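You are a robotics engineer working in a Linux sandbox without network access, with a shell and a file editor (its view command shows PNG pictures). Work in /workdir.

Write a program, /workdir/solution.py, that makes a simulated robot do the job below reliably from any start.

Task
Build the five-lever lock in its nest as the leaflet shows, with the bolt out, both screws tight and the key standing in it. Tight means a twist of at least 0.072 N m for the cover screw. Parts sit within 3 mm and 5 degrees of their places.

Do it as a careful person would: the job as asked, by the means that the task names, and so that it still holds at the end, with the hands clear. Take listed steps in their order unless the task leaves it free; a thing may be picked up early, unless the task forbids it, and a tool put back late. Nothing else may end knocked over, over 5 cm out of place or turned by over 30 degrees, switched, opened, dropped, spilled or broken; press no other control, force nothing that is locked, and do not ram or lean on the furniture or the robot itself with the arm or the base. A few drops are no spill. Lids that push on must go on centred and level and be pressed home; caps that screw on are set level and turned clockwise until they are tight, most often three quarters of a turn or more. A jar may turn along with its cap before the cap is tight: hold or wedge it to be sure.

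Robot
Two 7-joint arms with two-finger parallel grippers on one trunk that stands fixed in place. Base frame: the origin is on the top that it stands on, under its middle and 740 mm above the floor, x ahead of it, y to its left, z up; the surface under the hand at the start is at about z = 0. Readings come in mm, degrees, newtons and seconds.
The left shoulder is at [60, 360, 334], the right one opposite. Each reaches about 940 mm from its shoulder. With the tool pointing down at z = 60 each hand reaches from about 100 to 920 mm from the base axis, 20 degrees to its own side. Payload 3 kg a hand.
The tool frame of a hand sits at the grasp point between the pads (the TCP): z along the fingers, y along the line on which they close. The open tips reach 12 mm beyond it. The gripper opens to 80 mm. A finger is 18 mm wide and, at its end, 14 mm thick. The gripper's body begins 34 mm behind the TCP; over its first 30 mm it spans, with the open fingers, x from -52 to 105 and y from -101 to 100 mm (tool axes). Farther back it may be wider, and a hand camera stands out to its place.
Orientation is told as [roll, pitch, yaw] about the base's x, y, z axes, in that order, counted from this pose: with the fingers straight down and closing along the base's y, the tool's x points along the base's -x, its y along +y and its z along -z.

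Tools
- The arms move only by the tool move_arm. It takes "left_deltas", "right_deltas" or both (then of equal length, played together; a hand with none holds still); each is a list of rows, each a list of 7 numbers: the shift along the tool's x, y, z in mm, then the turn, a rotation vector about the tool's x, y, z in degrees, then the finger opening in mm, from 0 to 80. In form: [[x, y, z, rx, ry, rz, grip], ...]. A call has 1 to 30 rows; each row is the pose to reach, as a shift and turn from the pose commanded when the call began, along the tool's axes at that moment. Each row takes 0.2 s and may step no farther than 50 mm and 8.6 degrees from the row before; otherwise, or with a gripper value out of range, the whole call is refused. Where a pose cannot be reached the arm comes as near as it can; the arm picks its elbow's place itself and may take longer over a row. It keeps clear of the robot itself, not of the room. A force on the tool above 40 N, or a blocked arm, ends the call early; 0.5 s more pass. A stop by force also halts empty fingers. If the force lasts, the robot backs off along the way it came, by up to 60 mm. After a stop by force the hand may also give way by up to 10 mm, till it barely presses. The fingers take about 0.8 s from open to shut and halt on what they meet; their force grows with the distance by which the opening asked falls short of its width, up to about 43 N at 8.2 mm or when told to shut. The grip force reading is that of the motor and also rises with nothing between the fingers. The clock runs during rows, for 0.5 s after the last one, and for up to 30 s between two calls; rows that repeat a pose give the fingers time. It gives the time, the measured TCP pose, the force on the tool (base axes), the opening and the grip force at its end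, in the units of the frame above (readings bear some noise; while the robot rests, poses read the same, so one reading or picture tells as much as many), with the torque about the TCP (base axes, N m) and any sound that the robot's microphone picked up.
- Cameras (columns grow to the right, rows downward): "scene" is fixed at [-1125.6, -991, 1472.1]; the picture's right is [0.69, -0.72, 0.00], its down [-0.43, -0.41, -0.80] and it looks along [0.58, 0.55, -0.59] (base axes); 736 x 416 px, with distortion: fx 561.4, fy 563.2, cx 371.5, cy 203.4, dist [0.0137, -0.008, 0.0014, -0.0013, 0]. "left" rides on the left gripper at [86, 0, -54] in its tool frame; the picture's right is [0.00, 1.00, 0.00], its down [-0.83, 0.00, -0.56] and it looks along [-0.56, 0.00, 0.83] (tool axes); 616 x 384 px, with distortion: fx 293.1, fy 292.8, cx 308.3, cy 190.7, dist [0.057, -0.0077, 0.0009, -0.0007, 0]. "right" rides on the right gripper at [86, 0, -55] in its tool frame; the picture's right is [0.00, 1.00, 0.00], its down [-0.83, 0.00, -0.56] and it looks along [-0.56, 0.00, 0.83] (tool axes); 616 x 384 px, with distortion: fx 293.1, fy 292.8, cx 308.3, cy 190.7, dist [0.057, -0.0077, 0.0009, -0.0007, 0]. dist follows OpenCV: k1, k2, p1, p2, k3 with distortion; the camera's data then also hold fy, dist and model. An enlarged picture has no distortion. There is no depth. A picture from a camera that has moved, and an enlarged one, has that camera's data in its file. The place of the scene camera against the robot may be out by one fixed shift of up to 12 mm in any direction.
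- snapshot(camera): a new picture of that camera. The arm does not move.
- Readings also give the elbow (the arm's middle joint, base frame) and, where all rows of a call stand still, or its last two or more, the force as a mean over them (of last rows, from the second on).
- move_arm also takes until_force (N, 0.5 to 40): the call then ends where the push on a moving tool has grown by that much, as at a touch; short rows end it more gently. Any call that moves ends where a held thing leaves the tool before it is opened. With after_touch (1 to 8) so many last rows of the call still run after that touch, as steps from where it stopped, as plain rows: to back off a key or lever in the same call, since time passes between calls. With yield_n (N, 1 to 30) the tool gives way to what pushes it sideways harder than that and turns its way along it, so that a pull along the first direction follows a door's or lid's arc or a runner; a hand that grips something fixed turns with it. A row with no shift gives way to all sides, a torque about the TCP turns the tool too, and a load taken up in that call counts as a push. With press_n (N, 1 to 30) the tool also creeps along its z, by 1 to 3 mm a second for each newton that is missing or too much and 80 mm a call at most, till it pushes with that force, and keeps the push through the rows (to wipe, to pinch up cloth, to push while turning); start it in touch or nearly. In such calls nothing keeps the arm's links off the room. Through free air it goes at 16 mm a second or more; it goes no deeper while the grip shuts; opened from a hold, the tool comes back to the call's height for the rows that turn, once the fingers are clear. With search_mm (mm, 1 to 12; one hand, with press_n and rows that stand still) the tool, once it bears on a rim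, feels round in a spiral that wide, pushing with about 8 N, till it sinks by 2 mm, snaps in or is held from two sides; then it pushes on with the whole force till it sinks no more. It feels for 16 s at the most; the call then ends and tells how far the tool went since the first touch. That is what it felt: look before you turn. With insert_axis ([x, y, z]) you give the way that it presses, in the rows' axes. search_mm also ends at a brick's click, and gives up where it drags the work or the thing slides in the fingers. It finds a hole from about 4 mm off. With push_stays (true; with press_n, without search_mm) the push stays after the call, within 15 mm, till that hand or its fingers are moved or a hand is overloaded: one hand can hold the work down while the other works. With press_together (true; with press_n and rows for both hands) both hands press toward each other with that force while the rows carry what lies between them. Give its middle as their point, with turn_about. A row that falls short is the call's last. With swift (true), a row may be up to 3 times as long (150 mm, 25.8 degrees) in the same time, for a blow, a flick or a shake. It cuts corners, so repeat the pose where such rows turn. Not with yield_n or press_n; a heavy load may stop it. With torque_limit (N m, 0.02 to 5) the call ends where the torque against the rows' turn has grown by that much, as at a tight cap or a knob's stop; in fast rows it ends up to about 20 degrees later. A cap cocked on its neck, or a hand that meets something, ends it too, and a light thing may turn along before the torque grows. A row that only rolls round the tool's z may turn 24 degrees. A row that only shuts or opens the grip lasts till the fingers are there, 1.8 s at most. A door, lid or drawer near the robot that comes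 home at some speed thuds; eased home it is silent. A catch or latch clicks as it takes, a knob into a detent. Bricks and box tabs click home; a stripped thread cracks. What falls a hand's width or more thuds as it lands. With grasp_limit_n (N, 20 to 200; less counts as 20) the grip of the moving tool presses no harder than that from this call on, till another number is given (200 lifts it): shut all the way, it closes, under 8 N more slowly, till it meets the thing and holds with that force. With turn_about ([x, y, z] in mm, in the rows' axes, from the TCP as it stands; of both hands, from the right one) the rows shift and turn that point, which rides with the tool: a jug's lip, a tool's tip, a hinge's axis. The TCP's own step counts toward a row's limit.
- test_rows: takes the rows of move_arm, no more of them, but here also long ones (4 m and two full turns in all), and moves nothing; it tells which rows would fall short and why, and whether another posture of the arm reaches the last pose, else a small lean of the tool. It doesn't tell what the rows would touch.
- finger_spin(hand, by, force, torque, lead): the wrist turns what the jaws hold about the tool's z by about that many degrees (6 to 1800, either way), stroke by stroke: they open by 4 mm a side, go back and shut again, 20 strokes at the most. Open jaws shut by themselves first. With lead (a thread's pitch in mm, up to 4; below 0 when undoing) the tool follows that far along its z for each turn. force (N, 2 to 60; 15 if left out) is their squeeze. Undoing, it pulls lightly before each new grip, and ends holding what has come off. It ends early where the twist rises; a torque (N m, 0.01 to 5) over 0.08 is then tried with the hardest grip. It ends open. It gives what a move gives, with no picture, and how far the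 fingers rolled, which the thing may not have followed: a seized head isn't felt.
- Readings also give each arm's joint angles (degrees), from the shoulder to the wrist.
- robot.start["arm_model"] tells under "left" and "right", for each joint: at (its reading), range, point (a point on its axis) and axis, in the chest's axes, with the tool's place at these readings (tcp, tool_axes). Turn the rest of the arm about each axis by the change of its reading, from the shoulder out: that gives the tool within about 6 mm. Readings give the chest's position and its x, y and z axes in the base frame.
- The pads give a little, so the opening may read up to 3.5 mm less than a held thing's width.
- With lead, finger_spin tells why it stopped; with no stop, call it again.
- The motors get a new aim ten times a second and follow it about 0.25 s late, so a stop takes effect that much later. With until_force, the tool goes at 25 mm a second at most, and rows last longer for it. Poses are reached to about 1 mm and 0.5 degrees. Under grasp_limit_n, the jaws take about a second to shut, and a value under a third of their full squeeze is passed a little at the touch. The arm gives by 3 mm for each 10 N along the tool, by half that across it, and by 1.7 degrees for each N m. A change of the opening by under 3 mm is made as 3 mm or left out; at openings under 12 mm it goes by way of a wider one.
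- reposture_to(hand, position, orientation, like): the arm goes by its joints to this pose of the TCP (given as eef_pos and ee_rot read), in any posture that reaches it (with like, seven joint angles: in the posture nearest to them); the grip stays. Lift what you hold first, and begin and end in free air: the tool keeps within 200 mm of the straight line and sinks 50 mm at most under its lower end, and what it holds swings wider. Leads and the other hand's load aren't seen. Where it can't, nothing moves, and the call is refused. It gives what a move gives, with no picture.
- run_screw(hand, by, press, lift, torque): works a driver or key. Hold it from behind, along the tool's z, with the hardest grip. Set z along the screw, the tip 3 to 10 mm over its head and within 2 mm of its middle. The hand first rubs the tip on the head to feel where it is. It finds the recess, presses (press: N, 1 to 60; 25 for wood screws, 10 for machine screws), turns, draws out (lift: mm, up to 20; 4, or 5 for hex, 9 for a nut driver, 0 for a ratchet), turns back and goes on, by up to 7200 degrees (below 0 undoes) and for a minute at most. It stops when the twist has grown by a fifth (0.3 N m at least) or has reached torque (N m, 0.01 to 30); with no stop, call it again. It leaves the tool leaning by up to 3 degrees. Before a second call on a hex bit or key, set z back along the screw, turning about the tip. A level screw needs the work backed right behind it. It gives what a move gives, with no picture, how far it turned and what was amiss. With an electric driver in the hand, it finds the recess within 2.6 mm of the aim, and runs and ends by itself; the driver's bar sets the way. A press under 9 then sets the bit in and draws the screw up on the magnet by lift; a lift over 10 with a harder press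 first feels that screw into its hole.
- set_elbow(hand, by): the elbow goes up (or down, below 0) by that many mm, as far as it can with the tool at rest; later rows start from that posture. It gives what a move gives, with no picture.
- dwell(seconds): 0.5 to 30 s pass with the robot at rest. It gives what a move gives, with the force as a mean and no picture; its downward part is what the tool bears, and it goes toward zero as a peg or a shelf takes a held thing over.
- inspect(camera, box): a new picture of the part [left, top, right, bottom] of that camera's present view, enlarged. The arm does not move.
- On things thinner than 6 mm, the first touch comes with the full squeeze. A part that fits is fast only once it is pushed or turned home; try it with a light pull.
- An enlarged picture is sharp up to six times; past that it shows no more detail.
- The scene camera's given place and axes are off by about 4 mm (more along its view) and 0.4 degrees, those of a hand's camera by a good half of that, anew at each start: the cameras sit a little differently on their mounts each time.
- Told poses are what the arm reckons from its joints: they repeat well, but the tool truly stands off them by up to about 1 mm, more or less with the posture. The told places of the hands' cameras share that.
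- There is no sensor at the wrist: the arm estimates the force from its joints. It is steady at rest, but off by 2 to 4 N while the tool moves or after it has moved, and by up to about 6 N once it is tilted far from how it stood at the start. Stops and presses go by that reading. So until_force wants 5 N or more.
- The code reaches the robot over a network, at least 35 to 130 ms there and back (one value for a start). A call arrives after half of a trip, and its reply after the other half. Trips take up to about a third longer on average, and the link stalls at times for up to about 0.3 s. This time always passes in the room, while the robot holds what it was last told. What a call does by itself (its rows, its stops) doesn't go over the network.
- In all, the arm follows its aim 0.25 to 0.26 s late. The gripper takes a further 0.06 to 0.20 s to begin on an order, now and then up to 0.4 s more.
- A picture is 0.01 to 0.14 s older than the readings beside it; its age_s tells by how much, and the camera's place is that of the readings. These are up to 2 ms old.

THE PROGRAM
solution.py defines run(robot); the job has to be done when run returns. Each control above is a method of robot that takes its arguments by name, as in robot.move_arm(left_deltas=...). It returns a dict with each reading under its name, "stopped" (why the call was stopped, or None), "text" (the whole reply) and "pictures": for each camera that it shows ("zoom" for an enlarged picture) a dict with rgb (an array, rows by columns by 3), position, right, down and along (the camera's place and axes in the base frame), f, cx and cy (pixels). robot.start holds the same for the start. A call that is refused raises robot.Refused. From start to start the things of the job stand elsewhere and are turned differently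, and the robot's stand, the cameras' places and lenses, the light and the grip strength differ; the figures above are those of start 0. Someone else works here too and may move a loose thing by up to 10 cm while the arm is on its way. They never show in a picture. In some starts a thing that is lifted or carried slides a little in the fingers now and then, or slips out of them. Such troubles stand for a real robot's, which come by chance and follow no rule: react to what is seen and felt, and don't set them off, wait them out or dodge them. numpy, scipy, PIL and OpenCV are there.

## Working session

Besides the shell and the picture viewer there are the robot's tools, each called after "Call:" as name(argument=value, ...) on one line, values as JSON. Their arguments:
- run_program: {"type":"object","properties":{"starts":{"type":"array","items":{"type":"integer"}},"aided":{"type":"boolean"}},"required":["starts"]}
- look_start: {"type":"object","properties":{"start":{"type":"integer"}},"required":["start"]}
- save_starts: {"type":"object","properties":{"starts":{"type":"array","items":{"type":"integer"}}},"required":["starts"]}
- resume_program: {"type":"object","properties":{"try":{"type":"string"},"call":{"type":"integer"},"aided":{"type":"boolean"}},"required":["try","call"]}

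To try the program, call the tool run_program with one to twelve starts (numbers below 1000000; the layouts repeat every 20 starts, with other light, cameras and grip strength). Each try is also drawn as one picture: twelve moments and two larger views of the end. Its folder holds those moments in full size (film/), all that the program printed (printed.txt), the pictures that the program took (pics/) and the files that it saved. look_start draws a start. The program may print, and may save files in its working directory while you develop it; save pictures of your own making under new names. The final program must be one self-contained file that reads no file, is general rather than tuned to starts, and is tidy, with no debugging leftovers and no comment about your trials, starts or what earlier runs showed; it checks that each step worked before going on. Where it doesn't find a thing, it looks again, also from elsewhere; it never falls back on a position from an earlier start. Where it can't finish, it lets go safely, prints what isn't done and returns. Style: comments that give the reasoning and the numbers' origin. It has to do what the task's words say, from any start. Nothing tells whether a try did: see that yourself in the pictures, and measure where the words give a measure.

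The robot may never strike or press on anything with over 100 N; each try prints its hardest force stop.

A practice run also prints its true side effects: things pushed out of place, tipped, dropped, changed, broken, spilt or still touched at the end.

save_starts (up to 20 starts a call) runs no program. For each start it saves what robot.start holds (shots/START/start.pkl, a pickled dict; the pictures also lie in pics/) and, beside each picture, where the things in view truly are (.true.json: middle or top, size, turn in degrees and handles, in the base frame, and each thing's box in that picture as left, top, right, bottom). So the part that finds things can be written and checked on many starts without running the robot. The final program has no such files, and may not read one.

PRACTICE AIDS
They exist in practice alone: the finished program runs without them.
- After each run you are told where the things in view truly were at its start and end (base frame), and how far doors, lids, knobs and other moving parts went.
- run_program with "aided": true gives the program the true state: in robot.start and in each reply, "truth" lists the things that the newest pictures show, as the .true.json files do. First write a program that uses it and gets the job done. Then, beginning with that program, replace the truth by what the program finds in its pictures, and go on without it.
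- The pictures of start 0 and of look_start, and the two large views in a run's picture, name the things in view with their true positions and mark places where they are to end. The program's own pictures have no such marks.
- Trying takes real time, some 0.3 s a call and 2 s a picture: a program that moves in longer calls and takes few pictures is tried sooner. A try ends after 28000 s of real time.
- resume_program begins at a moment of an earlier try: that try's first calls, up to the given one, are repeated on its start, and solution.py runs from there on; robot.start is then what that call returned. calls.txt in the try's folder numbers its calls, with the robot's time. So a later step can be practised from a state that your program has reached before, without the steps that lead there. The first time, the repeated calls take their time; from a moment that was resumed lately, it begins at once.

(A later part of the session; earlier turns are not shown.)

```bash
cd /workdir; cat src/60_find.py
```

```text
# ----------------------------------------------------------------------------------------------
# The workplace: getting about and finding things
# ----------------------------------------------------------------------------------------------

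LYING = (3, 3, 0.7, 0.25, 0.25, 5)  # the arm's own error leaves the bench's height and tilt a little open
ANYHOW = (3, 3, 4, 8, 8, 5)
SEEN = 0.5  # true fits show 0.6 to 0.95 of the expected edges, false ones under 0.45


class Workplace:
    def __init__(self, robot):
        self.hands = self.left, self.right = Hand(robot, 'left'), Hand(robot, 'right')
        self.leaflet, self.carton = Thing('leaflet', LEAFLET, 8), Thing('carton', CARTON, 4)
        self.nest, self.case = Thing('nest', NEST), Thing('case', CASE, 2.5)
        self.rack, self.block = Thing('rack', RACK), Thing('key block', BLOCK, 2.5)
        self.driver = Thing('screwdriver', DRIVER, rests=[shift(z=6) @ turn(ry=87)])
        self.bolt, self.levers, self.curtain, self.cover, self.screws, self.key = lock_parts()
        self.parts = [self.bolt, *self.levers, self.curtain, self.cover, *self.screws, self.key]
        self.tall = [self.leaflet, self.carton, Thing('mast', MAST, pose=np.eye(4))]
        self.tall += [Thing('arm', ARM_FOOT, pose=shift(*hand.shoulder[:2]) @ shift(-10)) for hand in self.hands]
        self.room = Room([*self.tall, self.nest, self.case, self.rack, self.block, self.driver, *self.parts])
        self.done = set()  # the parts that are in the lock
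        self.sightings = []  # all poses at which the case has been seen

    # -- getting about

    def way(self, hand, A, B, opening):
        """Poses from A up, across as low as is clear, and down to B; None if there is no way.

        A load travels low, so that it comes to no harm if it slips.
        """
        low, wanted = (min(A[2, 3], B[2, 3]), 10) if hand.part else (70, 25)

        def wall_room(sag):
            return min(35, *(self.room.to_walls(hand.body(T, opening)) for T in hand.arc_way(A, B, low, 60, sag))) - sag / 3

        sag = max(range(0, 201, 25), key=wall_room)
        for room, top in ((wanted, low + 160), (3, 450)):
            for height in np.arange(low, top, 12):
                across = hand.arc_way(A, B, height, 20, sag)
                if all(self.room.clearance(hand.body(T, opening), hand.part) >= room for T in across):
                    return hand.arc_way(A, B, height, 25 if hand.part else 40, sag)
        return None

    def elbow_room(self, hand, joints):
        return Room((self.leaflet, self.carton), self.room.corner).clearance(hand.links(joints))

    def awkwardness(self, hand, joints):
        """0 with the elbow straight above the arm and the links clear of everything; 1 is uneasy."""
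        _, shoulder, _, elbow, wrist, _, _ = hand.arm.place(joints)[1]
        across = np.cross(wrist - shoulder, Z)
        aside = (elbow - shoulder) @ across / np.linalg.norm(across)
        spare = np.minimum(joints - hand.arm.limits[:, 0], hand.arm.limits[:, 1] - joints)
        return (aside / 110) ** 2 + np.maximum(0, 5 - spare).sum() / 5 + max(0, 20 - self.elbow_room(hand, joints)) / 7

    def easiest(self, hand, joints, poses):
        """The joints' track through these poses and its awkwardness, after a change of posture at the first if that pays."""
        def tried(start, effort):
            track = hand.arm.follow(start, poses)
            return max(self.awkwardness(hand, q) for q in track[::-2]) + (track[-1][2] / 70) ** 2 + effort, track

        options = [tried(joints, 0)]
        for third in (0, -25, 25, -50, 50):
            if min(cost for cost, _ in options) > (1.2 if hand.part else 0.6):
                start = hand.arm.swivelled(joints, third)
                # On the way there the tool strays by about 10 mm for 40 degrees of joint 3.
                strays = [hand.arm.place(q)[0] for q in np.linspace(joints, start, 5)]
                room = min(self.room.clearance(hand.body(T, hand.opening), hand.part) for T in strays[1:4])
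                if apart(strays[-1], strays[0])[0] < 1 and room > 5:
                    options.append(tried(start, 0.3))
        return min(options, key=lambda option: option[0])

    def limber(self, hand, poses):
        """Give the arm, in free air, the posture from which it gets through these poses most easily.

        Returns whether it is at ease then.
        """
        cost, track = self.easiest(hand, hand.joints, [hand.aim, *poses])
        if track[0] is not hand.joints:
            q = hand.joints  #DEV
            hand.reposture(track[0])
            log('   limber', hand.side, '%.1f' % cost, q.round(), hand.joints.round(), 'REFUSED' if abs(hand.joints - track[0]).max() > 12 else '')  #DEV
        elif cost > 1.5: log('   awkward', hand.side, '%.1f' % cost, hand.joints.round())  #DEV
        return cost < 1.5 and abs(hand.joints - track[0]).max() < 12

    def travel(self, hand, target, opening=None):
        """Bring the tool to the target by a clear way, mending the arm's posture as it drifts."""
        opening = hand.opening if opening is None else opening
        across = self.way(hand, hand.aim, target, max(opening, hand.opening))
        if across is None:
            raise Trouble('there is no clear way for the %s hand' % hand.side)
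        pace = 25 if hand.part else 45
        up = steps(hand.aim, across[0], pace) + [across[0]]  # a repeated row keeps the arm from cutting the corner
        poses = up + [T for A, B in zip(across, across[1:]) for T in steps(A, B, 48, 8.4)]
        poses += [across[-1]] + steps(across[-1], target, pace)
        openings = [hand.opening] * len(up) + [opening] * (len(poses) - len(up))
        while poses:
            n = 20 if self.limber(hand, poses) else 4
            track = hand.arm.follow(hand.joints, [hand.aim, *poses[:n]])
            room = [self.elbow_room(hand, joints) for joints in track]
            if min(room) < min(0, room[0] - 2):  # nothing would stop a forearm that hits a wall
                raise Trouble('there is no room for the %s elbow' % hand.side)
            if not hand.play(poses[:n], openings[:n]):
                raise Trouble('the %s arm was stopped on its way' % hand.side)
            if abs(track[-1] - hand.joints).max() > 12: log('   foretold', track[-1].round(), hand.joints.round())  #DEV
            poses, openings = poses[n:], openings[n:]

    def park(self, hand):
        """The left hand waits high up, since a wall stands at its side; the right one swings outward."""
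        home = tool_pose((370, 400, 480)) if hand is self.left else tool_pose((340, -830, 430), yaw=-55)
        if apart(hand.aim, home)[0] > 20:
            self.travel(hand, home, 80)

    def alone(self, hand):
        self.park(self.right if hand is self.left else self.left)

    def reaches(self, hand, targets, opening):
        """Whether the empty hand gets to the first of these poses and on through the others."""
        across = self.way(hand, hand.aim, targets[0], max(opening, hand.opening))
        if across is None:
            return False
        cost, track = self.easiest(hand, hand.joints, [hand.aim, *across, targets[0]])
        if cost > 2.5 + self.awkwardness(hand, hand.joints) or self.easiest(hand, track[-1], targets)[0] > 2.5:
            log('   uneasy', hand.side, '%.1f' % cost, track[-1].round())  #DEV
            return False
        self.alone(hand)
        return hand.can_follow(across[::3] + across[-1:] + list(targets))

    def vantage(self, place, distance):
        """Bring a camera over this place, with room for a step aside; return its hand."""
        options = []
        for hand, pitch, yaw, more in itertools.product(self.hands, (25, 5), (0, 45, -45, 90, -90), (0, 90)):
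            T = tool_pose((0, 0, 0), pitch=pitch, yaw=yaw)
            # The middle of what the fingers leave free lies 25 degrees from the tool's z.
            T[:3, 3] = place - apply(T, hand.mount[:3, 3] + (distance + more) * turn(ry=-25)[:3, 2])
            cost = hand.strain(T) + (25 - pitch) / 15 + abs(yaw) / 60 + more / 40 + apart(hand.aim, T)[0] / 200
            options.append((cost, hand, T))
        for cost, hand, T in sorted(options, key=lambda option: option[0]):
            poses = [T, T @ shift(y=70)]
            if cost < math.inf and all(self.room.clearance(hand.body(P, 80)) > 15 for P in poses) and self.reaches(hand, poses, 80):
                with contextlib.suppress(Trouble):
                    self.travel(hand, T, 80)
                    return hand
        return None

    # -- finding

    def sweep(self, thing, sights, screens, rests=None, keep=3):
        """Search whole areas (x0, x1, y0, y1) of views for a thing; return fits, the best first."""
        shape, cell, peaks = thing.shape, thing.cell, []
        for view, (x0, x1, y0, y1) in sights:
            mask = view.unexplained(screens)
            nx, ny = (math.ceil(side / min(220 * cell, 320)) for side in (x1 - x0, y1 - y0))
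            dx, dy = (x1 - x0) / nx, (y1 - y0) / ny
            for i, j, rest in itertools.product(range(nx), range(ny), thing.rests[:1] if rests is None else rests):
                T = shift(*(np.array([x0 + (i + 0.5) * dx, y0 + (j + 0.5) * dy]) - apply(rest, shape.ball[0])[:2])) @ rest
                peaks += [(*peak, view) for peak in scan(view, shape, spun(shape, T, cell), max(dx, dy) / 2 + 5, cell, keep, mask)]
        fits = []
        for score, T, view in sorted(peaks, key=lambda peak: -peak[0])[:keep]:
            fine = max(cell / 2.5, 0.8)
            T = scan(view, shape, spun(shape, T, fine, math.degrees(2.5 * cell / shape.ball[1])), 3 * cell, fine, 1)[0][1]
            fit = refine([view], shape, T, (cell, cell, 0.1, 0.1, 0.1, 2), np.multiply((2, 1.2, 0.8, 0.5), max(fine, 1)), screens)
            fit.merit = score + fit.quality
            if thing.matches(view, fit.pose):
                fits.append(fit)
        return sorted(fits, key=lambda fit: -fit.merit)

    def closer(self, hand, thing, guesses, reach, spread=LYING, sweep=8, screens=None):
        """Take an enlarged picture and fit the thing near the guessed poses, turned by up to sweep degrees."""
        shape, screens = thing.shape, self.room.screens(thing) if screens is None else screens
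        view = hand.look(np.concatenate([apply(T, shape.points[::5]) for T in guesses]), reach)
        cell = max(thing.cell / 2.5, 1 / view.scale(guesses[0][:3, 3]))
        peaks = scan(view, shape, [U for T in guesses for U in spun(shape, T, cell, sweep)], reach, cell, 6)
        starts = [T for score, T in peaks if score > 0.7 * peaks[0][0]] + guesses[:1]
        fits = [thing.fit([view], T, spread, screens) for T in starts]
        fit = best(fit for fit in fits if thing.matches(view, fit.pose))
        keep(view, thing.name, fit, screens, 'score %.2f' % peaks[0][0])  #DEV
        return fit

    def stereo(self, hand, part, first, doubt=12):
        """Add a view from the hand's new place to the first fit, whose height may be off by doubt mm."""
        shape, middle = part.shape, part.shape.ball[0]
        ray = apply(first.pose, middle) - first.views[0].eye[:3, 3]
        guesses = [shift(*(ray * dz / ray[2])) @ first.pose for dz in sorted(np.arange(-doubt, doubt + 0.1, 0.75), key=abs)]
        view = hand.look(np.concatenate([apply(T, shape.points) for T in guesses[-2:]]), 6)
        views, screens = first.views + [view], self.room.screens(part)
        T = part.tidied(max(guesses, key=lambda T: part.likeness(view, T)))
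        about = frame(apply(T, middle))
        fit = part.fit(views, T, ANYHOW, screens)
        # Small tilts are measured poorly, and a part lies flat more likely than not.
        up = max((rest[2, :3] for rest in part.rests), key=lambda up: up @ T[2, :3])
        flat = about @ frame(axes=Rotation.align_vectors([Z], [T[:3, :3] @ up])[0].as_matrix()) @ inv(about) @ T
        flat = part.fit(views, flat, (2, 2, 2, 0.25, 0.25, 4), screens)
        fit = flat if flat.quality > fit.quality - 0.04 else fit
        keep(view, part.name + ' stereo', fit, screens, 'flat' if fit is flat else 'TILTED (flat %.2f)' % flat.quality)  #DEV
        if fit.quality < SEEN or self.is_other(part, fit.pose, 6):
            return False
        part.pose, part.sure = part.tidied(fit.pose), True
        gap, ray = self.room.gap_under(part), part.middle() - view.eye[:3, 3]
        if fit is flat and abs(gap) < 2.5:  # two views tell the height to 0.9 mm, what it lies on to 0.6 mm
            part.pose = shift(*(-0.65 * gap * ray / ray[2])) @ part.pose
        return True

    def in_lock(self, T):
        return np.linalg.norm((T - self.case.pose)[:2, 3]) < 62

    def case_view(self, hand):
        view = hand.look(apply(self.case.pose, self.case.shape.points), 4)
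        view.screens += [(hand.part.shape, view.tool @ hand.held)] if hand.part else []
        return view

    def refit_case(self, hand, *earlier):
        """Measure the case in the posture at hand, since the arm's error differs by up to 2 mm; return the change.

        The fit starts from the middle of all sightings, so that errors don't add up from one to the next.
        """
        usual = np.median(self.sightings, 0)
        usual = frame(usual[:3, 3]) @ turn(rz=heading(usual))
        shape, views = self.case.shape, [*earlier, self.case_view(hand)]
        screens = self.room.screens(self.case, self.nest, hand.part)
        guesses = [T for view in views for _, T in scan(view, shape, [usual], 3.5, 0.6, 1)] + [usual]
        fit = best(refine(views, shape, T, (1, 1, 0.4, 0.1, 0.1, 0.2), (1.2, 0.8, 0.5, 0.35, 0.3), screens) for T in guesses)
        for view in earlier: keep_all(view, 'case first', [(shape, fit.pose, (0, 255, 0), screens)], screens)  #DEV
        keep(views[-1], 'case', fit, screens, 'change %s' % to_six(inv(self.case.pose) @ fit.pose))  #DEV
        self.sightings.append(fit.pose if fit.quality > SEEN + 0.1 else usual)
        change = self.sightings[-1] @ inv(self.case.pose)
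        for thing in (self.case, self.nest, *self.done):
            thing.pose = change @ thing.pose
        return change

    def screw_guesses(self, sights, part):
        """Screws mirror the bench, so from afar they show as small bright spots rather than by their outline."""
        screens = self.room.screens(part)
        found = [(strength, place) for view, (x0, x1, y0, y1) in sights for strength, place in spots(view, screens)
                 if strength > 0.12 and x0 < place[0] < x1 and y0 < place[1] < y1]
        log('  spots', ' '.join('%.2f(%d,%d)' % (s, *p[:2]) for s, p in found))  #DEV
        return [shift(*place[:2]) @ shift(*-apply(part.rests[0], SCREW.ball[0])[:2]) @ part.rests[0]
                for _, place in sorted(found, key=lambda spot: -spot[0])]

    def is_other(self, part, T, within):
        """Whether a screw found at T is likely to be the other one, or one of those that fix things to the bench."""
        others = [screw.middle() for screw in self.screws if screw is not part and screw.pose is not None]
        others += [apply(thing.pose, P) for thing in self.room.things if thing.pose is not None for P in thing.shape.fixings]
        return part in self.screws and any(np.hypot(*(P - apply(T, SCREW.ball[0]))[:2]) < within for P in others)

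    def survey(self):
        """Look over the whole bench from high up."""
        ahead = []
        for hand in self.hands:
            hand.go(raised(hand.aim, 420 - hand.aim[2, 3]))  # above the leaflet, wherever it stands
        for hand in self.hands:
            hand.go(tool_pose((380, 280 * hand.sign, 420), pitch=-5))
            ahead.append((hand.picture((0, 0), hand.picture_size), (380, 760, *sorted((-50 * hand.sign, 600 * hand.sign)))))
        for hand, y in zip(self.hands, (110, -220)):  # here each camera sees what the other's fingers hide
            hand.go(tool_pose((365, y, 400), pitch=34))
            if not hand.calibrate():
                hand.go(tool_pose((400, y, 400)))
                hand.calibrate()
                hand.go(tool_pose((365, y, 400), pitch=34))
        for view, _ in ahead:
            view.eye = view.tool @ view.hand.mount
        left, right = self.left.panorama(), self.right.panorama()
        sights = [(left, (20, 600, -55, 560)), (right, (20, 600, -600, -55))]
        crossed = [(right, (20, 600, -55, 250)), (left, (20, 600, -360, -55))]

        def note(thing, *choices, on=None, **options):
            """Search these sets of views in turn; return the hand that saw the thing."""
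            for choice in choices:
                fits = self.sweep(thing, choice, self.room.screens(thing, on), **options)
                if fits: log('  survey', thing.name, to_six(fits[0].pose), 'merit %.2f q %.2f' % (fits[0].merit, fits[0].quality))  #DEV
                if fits and fits[0].merit > 0.85:
                    thing.pose, thing.sure = fits[0].pose, True
                    return fits[0].views[0].hand
            return None

        note(self.leaflet, ahead[:1], ahead[1:], sights)
        note(self.carton, ahead[1:], ahead[:1])
        hand = note(self.nest, sights, crossed)
        fit = hand and self.closer(hand, self.case, [self.nest.pose, self.nest.pose @ turn(rz=180)], 6, sweep=2)
        if not fit or fit.quality < SEEN:
            raise Trouble('the case was not found')
        self.case.pose = self.nest.pose = fit.pose
        self.room.corner = fit.pose @ ROOM_CORNER
        self.sightings.append(fit.pose)
        if note(self.rack, sights, crossed):
            outline = apply(self.rack.pose, RACK.points)
            area = np.c_[outline.min(0), outline.max(0)][:2].ravel()
            for lever in self.levers:
                note(lever, [(left, area)], [(right, area)], on=self.rack, rests=[shift(z=12)], keep=6)
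        note(self.cover, sights, crossed)
        hand = note(self.block, sights, crossed)
        if hand:  # the key stands at one end of its block, 3 mm above the bench
            fits = [self.closer(hand, self.key, [self.block.pose @ turn(rz=a) @ shift(25.5, 2, 3)], 6, (2, 2, 1, 2, 2, 3), 5) for a in (0, 180)]
            if best(fits).quality > SEEN:
                self.key.pose, self.key.sure = best(fits).pose, True
        note(self.driver, sights, ahead)
        note(self.bolt, sights, crossed, ahead)
        note(self.curtain, sights, crossed)
        for choice in (sights, crossed):
            guesses = [(T, sight[0].hand) for sight in choice for T in self.screw_guesses([sight], self.screws[1])]
            for T, hand in sorted(guesses, key=lambda guess: apart(guess[0], self.case.pose)[0]):
                screw = next((screw for screw in self.screws if screw.pose is None), None)
                if screw and not self.is_other(screw, T, 12):
                    fit = self.closer(hand, screw, [T], 9, sweep=180)
                    if fit and fit.quality > SEEN + 0.03:
                        screw.pose, screw.sure = screw.tidied(fit.pose), True
        for view in (left, right): keep_all(view, 'panorama', self.room.screens())  #DEV

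    def look_round(self, part, place, reaches):
        """Search for a part that may lie anyhow, and on anything, within so many mm of this place."""
        hand = self.vantage(place, 2.3 * max(reaches))
        if hand is None:
            return False
        # Till two views tell the part's height, there is no knowing what else could hide it.
        tall = [(thing.shape, thing.pose) for thing in self.tall if thing.pose is not None]
        fits = []
        for reach in reaches:
            sights = [(hand.look([place], reach + part.shape.ball[1] / 2), np.repeat(place[:2], 2) + (-reach, reach, -reach, reach))]
            keep_all(sights[0][0], 'round ' + part.name, [])  #DEV
            rests = [raised(rest, z) for rest in part.rests for z in (3, 26)]
            guesses = [fit.pose for fit in self.sweep(part, sights, tall, rests, 8)[:4]]
            if part in self.screws:
                guesses = self.screw_guesses(sights, part)[:2] + guesses
            for T in guesses:
                if not self.is_other(part, T, 6):
                    fit = self.closer(hand, part, self.variants(hand, part, T), 7, ANYHOW, 180 if part in self.screws else 6, tall)
                    fits += [fit] if fit and fit.quality > 0.4 and not self.is_other(part, fit.pose, 5) else []
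                if fits and best(fits).quality > 0.8:
                    break
            if fits and best(fits).quality > 0.65:
                break
        if fits:
            hand.go(hand.aim @ shift(y=70))
        found = any(self.stereo(hand, part, fit, 30) for fit in sorted(fits, key=lambda fit: -fit.merit)[:4])
        if found and self.in_lock(part.pose):
            self.refit_case(hand)
        return found

    def variants(self, hand, part, T):
        """Poses that look much like T from where the hand is: tilted, and down on the bench or up on the lock."""
        middle = apply(T, part.shape.ball[0])
        ray = middle - (hand.pose @ hand.mount)[:3, 3]
        if part in self.screws:
            poses = [frame(middle) @ turn(ry=a) @ frame(-SCREW.ball[0]) for a in (0, 20, 38, 56, 77, 100, 180)]
        else:
            tilts = [(0, 0)] + [(a * x, a * y) for a in (14, 30) for x, y in arc(0, 0, 1, n=6)]
            poses = [frame(middle) @ turn(*tilt) @ frame(-middle) @ T for tilt in tilts]
        return [shift(*(ray * (z - apply(U, part.shape.points)[:, 2].min()) / ray[2])) @ U for U in poses for z in (4, 26)]

    def locate(self, part):
        """Find a part again: near where it was (it may have been moved by 100 mm), else anywhere."""
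        start = self.case.middle() if part.pose is None else part.middle()
        if part.pose is not None and self.look_round(part, np.r_[start[:2], 10], (45, 125)):
            return
        places = [np.array([x, self.case.pose[1, 3] + y, 10.0]) for x in (170, 400) for y in (-400, -150, 100, 350)]
        for place in sorted(places, key=lambda place: np.linalg.norm(place - start)):
            if self.look_round(part, place, (140,)):
                return
        part.pose = None
        raise Trouble('the %s was not found' % part.name)
```

```bash
cd /workdir; cat src/30_vision.py; cat dev/mk.sh; cat dev/l.sh; cat dev/devkit.py | head -120
```

```text
# ----------------------------------------------------------------------------------------------
# Seeing: fit an edge model to pictures
# ----------------------------------------------------------------------------------------------

def told_camera(picture):
    axes = np.array([picture['right'], picture['down'], picture['along']], float).T
    return frame(picture['position'], Rotation.from_matrix(axes).as_matrix())


class View:
    """An undistorted picture, the pose of its camera (eye), and the hand that took it."""

    def __init__(self, picture, eye, hand, tool):
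        self.rgb = picture['rgb']
        self.image = cv2.GaussianBlur(self.rgb.astype(np.float32), (0, 0), 0.6)
        self.eye, self.hand, self.tool = eye, hand, tool
        self.screens = [(jaws_shape(hand.gap), tool)]  # (shape, pose) of what blocks the sight
        self.gap = hand.gap  #DEV
        self.focal, self.centre = picture['f'], np.array([picture['cx'], picture['cy']], float)
        self.size = np.array(self.rgb.shape[1::-1])

    def project(self, points):
        Q = apply(inv(self.eye), points)
        return self.centre + self.focal * Q[..., :2] / np.maximum(Q[..., 2:], 1)

    def inside(self, pixels, margin=3):
        return (pixels > margin).all(-1) & (pixels < self.size - 1 - margin).all(-1)

    def colours(self, pixels):
        pixels = pixels.astype(np.float32)
        return cv2.remap(self.image, pixels[..., 0], pixels[..., 1], cv2.INTER_LINEAR, borderMode=cv2.BORDER_REPLICATE)

    def scale(self, points):
        """Pixels per mm at these points."""
        return self.focal / np.linalg.norm(points - self.eye[:3, 3], axis=-1)

    def screened(self, points, screens=()):
        hidden = np.zeros(len(points), bool)
        for shape, T in [*self.screens, *screens]:
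            back = inv(T)
            P, eye = apply(back, points), apply(back, self.eye[:3, 3])
            middle, radius = shape.ball
            ray = (P - eye) / np.linalg.norm(P - eye, axis=1)[:, None]
            near = np.linalg.norm(np.cross(ray, middle - eye), axis=1) < radius
            if near.any():
                hidden[near] |= shape.hides(P[near], eye, -0.05)
        return hidden

    def unexplained(self, screens=(), margin=0.0):
        """A mask of the picture without the screens and so many mm round them."""
        mask = np.ones(self.size[::-1], np.uint8)
        for shape, T in [*self.screens, *screens]:
            width = int(np.clip(margin * self.scale(T[:3, 3]), 2, 12))
            for solid in shape.solids:
                if not solid.plain and apply(inv(self.eye) @ T, solid.corners)[:, 2].min() > 20:
                    hull = cv2.convexHull(self.project(apply(T, solid.corners)).astype(np.int32))
                    cv2.fillPoly(mask, [hull], 0)
                    cv2.polylines(mask, [hull], True, 0, 2 * width)
            for pixel in self.project(apply(T, shape.points)).astype(int).tolist():
                cv2.circle(mask, pixel, width, 0, -1)
        return mask

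    def visible(self, shape, T, screens=()):
        """Indices of the edge points that should show."""
        k = shape.showing(apply(inv(T), self.eye[:3, 3]))
        k = k[self.inside(self.project(apply(T, shape.points[k])))]
        return k[~self.screened(apply(T, shape.points[k]), screens)]

    def tangents(self, shape, T, k):
        pixels = self.project(apply(T, shape.points[k]))
        step = self.project(apply(T, shape.points[k] + 0.1 * shape.along[k])) - pixels
        return pixels, step / np.linalg.norm(step, axis=1)[:, None]

    def edges(self, shape, T, k, reach):
        """The best picture edge within reach mm across each point: its pixel, normal and a weight of 0 to 1."""
        pixels, tangent = self.tangents(shape, T, k)
        normal = np.c_[-tangent[:, 1], tangent[:, 0]]
        scale = np.median(self.scale(apply(T, shape.points[k])))
        r = max(reach * scale, 1.5)
        s = np.arange(-int(r + 5), int(r + 5) + 1)
        across = pixels[:, None] + s[None, :, None] * normal[:, None]
        spread = 0.3 * min(shape.step * scale, 10)
        profile = np.mean([self.colours(across + a * spread * tangent[:, None]) for a in (-1, -0.5, 0, 0.5, 1)], 0)
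        slope = np.linalg.norm(gaussian_filter1d(profile, 0.9, axis=1, order=1), axis=2)
        peak = (slope > np.roll(slope, 1, 1)) & (slope >= np.roll(slope, -1, 1)) & (np.abs(s) <= r)
        # Near edges count for more, and strong ones only a little more, so that highlights don't win.
        j = (peak * np.minimum(slope, 3 + 0.25 * slope) * np.exp(-(s / r) ** 2)).argmax(1)
        i = np.arange(len(k))
        a, b, c = slope[i, j - 1], slope[i, j], slope[i, (j + 1) % len(s)]
        offset = s[j] + np.clip(0.5 * (a - c) / np.minimum(a - 2 * b + c, -1e-6), -0.5, 0.5)
        grain = max(0.5, 1.5 * np.percentile(slope, 30))
        weight = peak[i, j] * np.clip((b - grain) / (2 * grain), 0, 1)
        return pixels + offset[:, None] * normal, normal, weight

    def agreement(self, shape, T, screens=()):
        """The share of the expected edges that are there, with the right direction."""
        k = self.visible(shape, T, screens)
        if len(k) < 5:
            return 0.0
        pixels, tangent = self.tangents(shape, T, k)
        found, normal, weight = self.edges(shape, T, k, 0.35)
        across, along = (np.linalg.norm(self.colours((found + step)[None]) - self.colours((found - step)[None]), axis=2)[0]
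                         for step in (normal, tangent))
        # A pose that is mostly out of sight must not pass on a few edges.
        expected = max(len(k), 0.4 * len(shape.showing(apply(inv(T), self.eye[:3, 3]))))
        return (weight * (across > 1.5 * along)).sum() / expected


class Fit:
    """A pose found in pictures; its quality is the share of the expected edges that were there."""

    def __init__(self, pose, views, shape, screens=()):
        self.pose, self.views = pose, views
        self.quality = np.mean([view.agreement(shape, pose, screens) for view in views])
        # Hidden edges count against a fit here, or one that is sunk into a screen would win.
        self.merit = self.quality + np.mean([view.agreement(shape, pose) for view in views])
        self.shape = shape  #DEV


def best(fits):
    return max(fits, key=lambda fit: fit.merit, default=None)


def refine(views, shape, guess, spread, reaches=(2.0, 1.2, 0.8, 0.5, 0.35, 0.3), screens=(), about=None):
    """Move the guess till the shape's edges lie on those of the pictures.

    spread tells how far it is likely to be off (mm and degrees), along and about the axes of the
    frame `about`; by default those of the base, at the shape's origin.
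    """
    about = frame(guess[:3, 3]) if about is None else about
    rest = inv(about) @ guess
    prior = np.diag(1 / np.square(np.asarray(spread, float)))
    x = np.zeros(6)
    for reach in reaches:
        T = about @ from_six(x) @ rest
        nudged = [about @ from_six(x + 0.01 * e) @ rest for e in np.eye(6)]
        H, g = prior.copy(), -prior @ x
        for view in views:
            k = view.visible(shape, T, screens)
            if len(k) < 5:
                continue
            found, normal, weight = view.edges(shape, T, k, reach)
            scale = view.scale(apply(T, shape.points[k]))
            misses = [((view.project(apply(U, shape.points[k])) - found) * normal).sum(1) / scale for U in [T] + nudged]
            J = (np.array(misses[1:]) - misses[0]).T / 0.01
            # Neighbouring points share their errors, so each counts as good to 0.3 mm only.
            weight = weight / (1 + (misses[0] / (0.5 * reach)) ** 2) ** 2 / 0.3 ** 2
            H += J.T @ (weight[:, None] * J)
            g -= J.T @ (weight * misses[0])
        x += np.linalg.solve(H, g)
    return Fit(about @ from_six(x) @ rest, views, shape, screens)


def scan(view, shape, guesses, reach, cell, keep=4, mask=None, plane=np.eye(4)):
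    """Slide each guessed pose up to reach mm along the plane's x and y; return the best (score, pose).

    The picture is redrawn on a few planes at the heights of the shape's edges, where sliding the
    thing just shifts its edges.  The score compares edge directions only, so it depends on neither
    light nor colour.
    """
    eye = apply(inv(plane), view.eye[:3, 3])
    centre = apply(inv(plane) @ guesses[0], shape.ball[0])
    spacing = 1.5 * cell * abs(eye[2] - centre[2]) / reach  # keeps the parallax under a cell
    templates = []
    for T in guesses:
        k = shape.showing(apply(inv(T), view.eye[:3, 3]), 160)
        U = inv(plane) @ T
        ray, along = apply(U, shape.points[k]) - eye, shape.along[k] @ U[:3, :3].T
        layer = np.round((eye[2] + ray[:, 2] - centre[2]) / spacing).astype(int)
        ray /= ray[:, 2:]
        spot = eye + ray * (centre[2] + layer * spacing - eye[2])[:, None]
        along = along - ray * along[:, 2:]
        doubled = np.exp(2j * np.arctan2(along[:, 1], along[:, 0]))
        direction = np.round(np.angle(doubled) / np.pi * 6).astype(int) % 12
        crosswise = (doubled * doubled.sum().conj()).real < 0
        templates.append(np.c_[crosswise, layer, direction, np.round((spot - centre)[:, :2] / cell).astype(int)])
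    r, pad = math.ceil(reach / cell), int(np.abs(np.concatenate(templates)[:, 3:]).max())
    zoom = min(1.0, 1.3 / (cell * view.scale(apply(plane, centre))))
    image, mask = (cv2.resize(a, None, fx=zoom, fy=zoom, interpolation=cv2.INTER_AREA)
                   for a in (view.image, np.float32(view.unexplained() if mask is None else mask)))
    square = np.array(box(-1, 1, -1, 1), np.float32) * (r + pad)

    @functools.lru_cache(maxsize=None)
    def field(layer):
        pixels = view.project(apply(plane, centre + np.c_[square * cell, [layer * spacing] * 4]))
        warp = cv2.getPerspectiveTransform(square + (r + pad), ((pixels + 0.5) * zoom - 0.5).astype(np.float32))
        flat, seen = (cv2.warpPerspective(a, warp, (2 * (r + pad) + 1,) * 2, flags=cv2.INTER_LINEAR | cv2.WARP_INVERSE_MAP)
                      for a in (image, mask))
        gx, gy = cv2.Sobel(flat, -1, 1, 0, scale=1 / 8), cv2.Sobel(flat, -1, 0, 1, scale=1 / 8)
        xx, yy, xy = (cv2.transform(a * b, np.ones((1, 3))) for a, b in ((gx, gx), (gy, gy), (gx, gy)))
        norm = xx + yy + 12 + 4 * np.median((xx + yy)[::4, ::4])
        return [cv2.GaussianBlur(cv2.erode(seen, None) * a / norm, (0, 0), 0.8) for a in (yy - xx, -2 * xy)]

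    @functools.lru_cache(maxsize=None)
    def response(layer, direction):
        a = direction * np.pi / 6
        return cv2.addWeighted(field(layer)[0], 100 * np.cos(a), field(layer)[1], 100 * np.sin(a), 0, dtype=cv2.CV_16S)

    peaks = []
    for T, template in zip(guesses, templates):
        sums = np.zeros((2, 2 * r + 1, 2 * r + 1), np.int16)
        for group, layer, direction, u, v in (template + (0, 0, 0, pad, pad)).tolist():
            sums[group] += response(layer, direction)[v:v + 2 * r + 1, u:u + 2 * r + 1]
        # Lengthwise and crosswise edges both have to be there, or any long line would score well.
        score = cv2.multiply(np.maximum(sums[0], 0), sums[1], dtype=cv2.CV_32F)
        full = 100 ** 2 * (np.bincount(template[:, 0], minlength=2) + 2).prod()
        for _ in range(min(keep, math.ceil(reach / shape.ball[1]))):
            _, top, _, (u, v) = cv2.minMaxLoc(score)
            peaks.append((math.sqrt(max(top, 0) / full), plane @ shift((u - r) * cell, (v - r) * cell) @ inv(plane) @ T))
            cv2.circle(score, (u, v), int(shape.ball[1] / cell), 0, -1)
    return distinct(peaks, shape, 4 * cell, keep)


def distinct(peaks, shape, within, keep):
    """The best of these (score, pose), without those whose points all lie near a better one's."""
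    probes, kept, seen = shape.points[::len(shape.points) // 12], [], []
    for score, T in sorted(peaks, key=lambda peak: -peak[0]):
        P = apply(T, probes)
        if len(kept) < keep and all(np.linalg.norm(P - Q, axis=1).max() > within for Q in seen):
            kept.append((score, T))
            seen.append(P)
    return kept


def spun(shape, T, cell, sweep=180):
    """The pose T, turned about the vertical in steps that move no point by more than 2.5 cells."""
    middle, radius = shape.ball
    n = math.ceil(math.radians(sweep) * radius / (2.5 * cell))
    about = frame(apply(T, middle))
    return [about @ turn(rz=a) @ inv(about) @ T for a in np.linspace(-sweep, sweep, 2 * n + 1)[sweep == 180:]]


def hue_match(view, shape, T, reach=0.0):
    """Slide a pose by up to reach mm till it covers a patch whose hue differs from the ground; return (score, pose).

    This is for bright steel: its rim mirrors the bench, and its shadow has sharper edges than it has itself.
    """
    eye, middle, cell = view.eye[:3, 3], apply(T, shape.ball[0]), 0.35
    sight = (middle - eye) / np.linalg.norm(middle - eye)
    across = np.linalg.svd(sight[None])[2][1:]
    n, r = round((shape.ball[1] + 2) / cell), round(reach / cell)
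    grid = middle + cell * np.dstack(np.mgrid[-n - r:n + r + 1, -n - r:n + r + 1]) @ across
    hue = np.log(cv2.GaussianBlur(view.colours(view.project(grid)), (0, 0), 0.7) + 6)
    hue -= hue.mean(2, keepdims=True)
    inner = np.s_[r:r + 2 * n + 1, r:r + 2 * n + 1]
    behind = apply(inv(T), eye + 1.5 * (grid[inner].reshape(-1, 3) - eye))
    body = np.uint8(shape.hides(behind, apply(inv(T), eye), -0.1)).reshape(2 * n + 1, -1)
    inside, outside = (cell * cv2.distanceTransform(mask, cv2.DIST_L2, 3) for mask in (body, 1 - body))
    core, halo = inside > 1, (outside > 0) & (outside < 2)
    ground = np.median(hue[inner][halo], 0)
    contrast = np.linalg.norm(hue[inner][core] - ground, axis=1)
    grey = np.median(hue[inner][core][contrast >= np.median(contrast)], 0)
    alike = np.exp(-(np.linalg.norm(hue - grey, axis=2) / max(0.6 * np.linalg.norm(grey - ground), 0.07)) ** 4)
    scores = cv2.matchTemplate(np.float32(alike), np.float32(core / core.sum() - halo / halo.sum()), cv2.TM_CCORR)
    _, score, _, (v, u) = cv2.minMaxLoc(scores)
    ray = middle + cell * np.array([u - r, v - r]) @ across - eye
    return score, shift(*(eye + ray * (middle - eye)[2] / ray[2] - middle)) @ T


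def spots(view, screens, z=4.0, keep=12):
    """Places at height z where something small and unexplained shows: (strength, place), best first."""
    mask = view.unexplained(screens, 3.0)
    gx, gy = (cv2.Sobel(view.image.mean(2), -1, *order, scale=1 / 8) for order in ((1, 0), (0, 1)))
    weight = mask / (gx * gx + gy * gy + 25)
    px = view.focal / (view.eye[2, 3] - z)
    xx, yy, xy = (cv2.GaussianBlur(a * weight, (0, 0), 4 * px) for a in (gx * gx, gy * gy, gx * gy))
    strength = (xx + yy) / 2 - np.hypot((xx - yy) / 2, xy)  # great only where edges run in all directions
    found = []
    for _ in range(keep):
        _, top, _, pixel = cv2.minMaxLoc(strength)
        ray = view.eye[:3, :3] @ np.r_[(pixel - view.centre) / view.focal, 1]
        found.append((top, view.eye[:3, 3] + ray * (z - view.eye[2, 3]) / ray[2]))
        cv2.circle(strength, pixel, int(18 * px), 0, -1)
    return found


#!/bin/bash
# dev build: sources with their #DEV lines, and the helpers
cd /workdir; cat src/[1-7]*.py dev/devkit.py "$@" > solution.py; python3 -m py_compile solution.py
#!/bin/bash
# l.sh run from to [width]
awk -v a=${2:-0} -v b=${3:-1e9} '$1>=a && $1<=b' /workdir/runs/$1/log.txt | grep -v -E "settle|cpu |  stroke" | sed -e 's/  */ /g; s/\[ /[/g; s/ \]/]/g' -e "s/'head pan, tilt: \[[-0-9., ]*\]',\?//; s/ \[\]$//" -e 's/stopped in row \([0-9]*\) ([a-z]* hand): the force on the tool changed.*/TOUCH row \1/; s/; another posture of the arm reaches the last pose/;AP/; s/ (1 is at the shoulder)//; s/[a-z]* hand would fall short://; s/the arm would meet/meets/; s/ and [0-9.]* degrees//; s/; no clear posture.*//; s/ score [0-9.]*$//; s/ slid q.*//' | cut -c1-${4:-190}

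# ---- development helpers (never part of the final program)
import pickle, os, time
np.set_printoptions(precision=2, suppress=True, linewidth=200)
_n, _clock = [0], [0]
_print = print
def log(*a):
    with open('log.txt', 'a') as f: _print('%6.1f' % _clock[0], *a, file=f)
def print(*a):
    log('>>', *a)
    if not str(a[0]).startswith('done:'): _print(*a)
def overlay(view, items, S=1):
    im = cv2.resize(view.rgb[..., ::-1], None, fx=S, fy=S, interpolation=cv2.INTER_CUBIC)
    for it in items:
        shape, T = it[:2]; col = it[2] if len(it) > 2 else (0, 255, 0)
        k = view.visible(shape, T, it[3] if len(it) > 3 else ())
        for u, v in view.project(apply(T, shape.points[k])):
            cv2.circle(im, (int(round(((u + .5) * S - .5) * 16)), int(round(((v + .5) * S - .5) * 16))), 9, col, -1, cv2.LINE_AA, 4)
    return im
def _name(name):
    _n[0] += 1
    return '%03d_%s' % (_n[0], name.replace(' ', '_'))
def _shape_names():
    return {id(v): k for k, v in [*globals().items(), *LEVERS.items()] if isinstance(v, Shape)}
def keep_all(view, name, items, screens=()):
    name = _name(name); names = _shape_names()
    cv2.imwrite(name + '.jpg', overlay(view, items), [1, 90])
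    pickle.dump(dict(pic=dict(png=cv2.imencode('.png', view.rgb)[1], f=view.focal, cx=view.centre[0], cy=view.centre[1]), eye=view.eye, tool=view.tool, gap=view.gap,
                     poses=[(names.get(id(it[0])), it[1]) for it in items], screens=[(names.get(id(s)), T) for s, T in screens]), open(name + '.pkl', 'wb'))
    return name
def keep(view, name, fit, screens, note=''):
    name = keep_all(view, name, [(fit.shape, fit.pose, (0, 255, 0), screens)] if fit else [], screens)
    log('  ', name, *(['q %.2f' % fit.quality, to_six(fit.pose)] if fit else ['NONE']), note)
def keep_image(name, im): cv2.imwrite(_name(name) + '.png', np.clip(im, 0, 255).astype(np.uint8))
def extra(r):
    return [l[:160] for l in r['text'].split('\n') if not l.startswith(('left_', 'right_', 'chest', 'time_s', 'left joints', 'right joints', 'hardest press', 'stops so far'))]
def show(h, tag):
    log(tag, h.side, h.pose[:3, 3].round(1), 'miss', h.pose[:3, 3] - h.aim[:3, 3], 'F', h.reply[h.side + '_wrist_force'], 'gap', h.gap, h.reply[h.side + '_grasp_force'], 'q', np.round(h.joints).astype(int), extra(h.reply))
def checkpoint(job, name):
    log('cpu %.0f' % time.process_time())

ONLY, DROP = None, 0
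def skipped(part): return ONLY is not None and not any(w in part.name for w in ONLY)
_drops = collections.Counter(); _rng = [None]
def mishap(hand, poses, openings):
    """practice only: open the fingers at a random moment of a carry"""
    if not DROP or not hand.part or len(poses) < 6 or _drops[hand.part.name] >= 1: return poses, openings
    if _rng[0] is None: _rng[0] = np.random.default_rng(int(abs(hand.mount[0, 3]) * 1e4))
    if apart(poses[0], poses[-1])[0] < 60 or _rng[0].random() > DROP: return poses, openings
    _drops[hand.part.name] += 1
    i = int(_rng[0].integers(2, len(poses) + 2))
    poses = (list(poses) + [poses[-1]] * 8)
    openings = list(openings) + [0] * 8
    openings[i:i + 2] = [max(hand.gap + 7, 14)] * 2
    log('  PRACTICE DROP', hand.part.name, 'row', i, 'of', len(poses) - 8, (poses[i] @ hand.held)[:3, 3])
    hand.read(hand.robot.move_arm(**hand.rows(poses[:min(i, 29)][:29], openings[:min(i, 29)][:29]))) if i > 17 else None
    if i > 17:
        hand.aim = poses[:min(i, 29)][-1]; poses, openings = poses[min(i, 29):], openings[min(i, 29):]; i -= min(i, 29)
    poses = poses[:i + 3]; openings = openings[:i + 3]
    hand.read(hand.robot.move_arm(**hand.rows(poses, openings))); hand.aim = poses[-1]
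    return [hand.aim] * 3, [0] * 3
```

```bash
cd /workdir; cp -r src dev/src_v5; grep -n "=====" runs/049_start128/log.txt | tail -4; dev/l.sh 049_start128 0 1e9 170 | grep -n -A60 "put in screw 1" | cut -c1-170 | head -90
```

```text
97: 201.4 ===== put in black lever t 201.4
109: 230.0 ===== put in curtain t 230.0
126: 266.8 ===== put in cover t 266.8
139: 297.4 ===== put in screw 1 t 297.4
127: 297.4 ===== put in screw 1 t 297.4
128- 297.4 plan screw 1 left hold (0, 0, 1.5) pitch 50 yaw 121 -> 150 lean 27 cost 2.2 room 2.3 2.2 
129- 297.4 uneasy left 1.1 [37. 30. 27. 132. -160. 31. -26.]
130- 297.4 plan screw 1 right hold (0, 0, 1.5) pitch 50 yaw 121 -> 120 lean 27 cost 2.3 room 2.3 2.2 
131- 304.5 limber left 0.4 [79. 6. -32. 155. 30. 38. 21.] [20. 6. 25. 156. 21. 36. 27.] 
132- 319.1 limber right 1.4 [41. 22. 24. 144. -53. 66. -10.] [89. 21. -22. 146. -39. 55. -20.] 
133- 319.1 056_screw_1 q 0.74 [312.21 -146.82 4.31 -78.28 45.96 98.09]
134- 321.7 057_screw_1_stereo q 0.77 [312.04 -146.28 5.78 -77.32 46.47 97.02] flat
135- 328.5 grip short -0.1 off [-0.06 -0.07 -0.3] right [309.8 -141.9 16.2] miss [-0.06 0.27 0.02] F [-1.5, 0.9, 0.7] gap 8.2 20.8 q [84 28 -24 146 -43 47 -17]
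136- 333.8 ! right [307.2 8.2 69.9] miss [3.3 -14.77 -2.6] F [-0.4, -0.9, 0.8] gap 0.0 24.1 q [20 18 36 148 46 11 -111] ['stopped in row 17 (right hand): the held thing l
137- 333.8 >> the screw 1 slipped out of the fingers
138- 342.6 spots 
139- 342.6 059_screw_1 q 0.55 [288.26 28.19 8.79 42.08 67.83 -53.42]
140- 342.6 060_screw_1 q 0.57 [288.47 28.28 8.82 39.26 68.23 -49.21]
141- 342.6 061_screw_1 q 0.58 [288.51 28.32 8.82 39.01 68.43 -49.29]
142- 342.6 062_screw_1 q 0.58 [288.54 28.32 8.81 38.78 68.67 -49.36]
143- 342.6 spots 
144- 342.6 064_screw_1 q 0.54 [287.93 28.47 8.74 42.56 68.69 -53.22]
145- 342.6 065_screw_1 q 0.57 [288.43 28.41 8.81 39.4 68.55 -49.15]
146- 342.6 066_screw_1 q 0.54 [288.74 28.04 8.69 39.43 71.02 -48.9]
147- 342.6 067_screw_1 q 0.57 [288.44 28.39 8.8 38.63 69.05 -49.38]
148- 361.9 068_screw_1_stereo q 0.48 [288.85 27.95 14.75 39.34 69.69 -49.45] flat
149- 361.9 069_screw_1_stereo q 0.48 [288.74 27.85 15.52 40.81 69.11 -51.31] flat
150- 361.9 070_screw_1_stereo q 0.49 [288.78 27.91 14.7 39.59 69.59 -49.78] flat
151- 361.9 071_screw_1_stereo q 0.48 [288.83 28.03 15.5 39.11 69.76 -49.18] flat
152- 371.0 spots 
153- 371.0 073_screw_1 q 0.76 [287.91 30.73 7.88 37.98 68.39 -45.05]
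154- 371.0 074_screw_1 q 0.77 [292.44 27.37 21.15 36.59 70.78 -49.48]
155- 371.0 075_screw_1 q 0.76 [288.16 30.52 8.64 37.98 68.03 -43.97]
156- 371.0 076_screw_1 q 0.75 [292.68 27.2 21.88 36.3 71.17 -50.05]
157- 386.4 077_screw_1_stereo q 0.75 [290.05 29.18 14.33 37.79 70.28 -47.51] flat
158- 386.4 >> no hand can grasp the screw 1
159- 410.8 spots 
160- 410.8 spots 
161- 410.8 080_screw_1 q 0.54 [288.74 28.14 8.81 39.45 68.47 -49.14]
162- 410.8 081_screw_1 q 0.53 [288.74 28.14 8.83 39.46 68.14 -49.16]
163- 410.8 082_screw_1 q 0.54 [288.75 28.13 8.84 39.19 68.2 -49.25]
164- 410.8 083_screw_1 q 0.53 [288.69 28.09 8.82 39.44 68.35 -49.12]
165- 424.5 084_screw_1_stereo q 0.44 [288.77 28.15 25.36 39.58 69.58 -49.76] flat
166- 424.5 085_screw_1_stereo q 0.45 [288.74 28.14 23.84 39.36 69.68 -49.49] flat
167- 424.5 086_screw_1_stereo q 0.45 [288.72 28.15 16.14 39.69 69.58 -49.87] flat
168- 424.5 087_screw_1_stereo q 0.45 [288.68 28.1 15.4 39.54 69.62 -49.7] flat
169- 434.7 spots 
170- 434.7 089_screw_1 q 0.72 [292.73 26.82 22.72 37.96 69.66 -47.5]
171- 434.7 090_screw_1 q 0.73 [292.42 27.16 21.62 36.14 70.58 -49.29]
172- 434.7 091_screw_1 q 0.70 [288.06 30.23 9.15 37.75 68.02 -43.22]
173- 434.7 092_screw_1 q 0.76 [292.3 27.18 21.42 36.86 70.42 -49.28]
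174- 448.2 093_screw_1_stereo q 0.58 [289.57 29.17 13.62 38.04 70.2 -47.8] flat
175- 448.2 >> no hand can grasp the screw 1
176- 470.9 spots 
177- 470.9 spots 
178- 470.9 096_screw_1 q 0.56 [288.85 28.05 9.03 50.48 90.17 -42.5]
179- 470.9 097_screw_1 q 0.55 [288.78 27.97 8.84 39.63 67.86 -49.11]
180- 470.9 098_screw_1 q 0.52 [288.77 27.98 8.85 39.4 67.83 -49.2]
181- 470.9 099_screw_1 q 0.55 [288.81 28. 8.84 39.7 67.82 -49.11]
182- 482.9 100_screw_1_stereo q 0.42 [288.51 28.06 14.86 39.02 69.79 -49.07] flat
183- 482.9 101_screw_1_stereo q 0.44 [288.83 28.03 14.63 39.77 69.54 -49.98] flat
184- 482.9 102_screw_1_stereo q 0.45 [288.79 27.97 14.63 39.56 69.62 -49.73] flat
185- 482.9 103_screw_1_stereo q 0.44 [288.76 27.98 14.61 39.6 69.6 -49.77] flat
186- 492.3 spots 
187- 492.3 105_screw_1 q 0.71 [292.59 26.95 22.09 35.62 71.18 -50.81]
```

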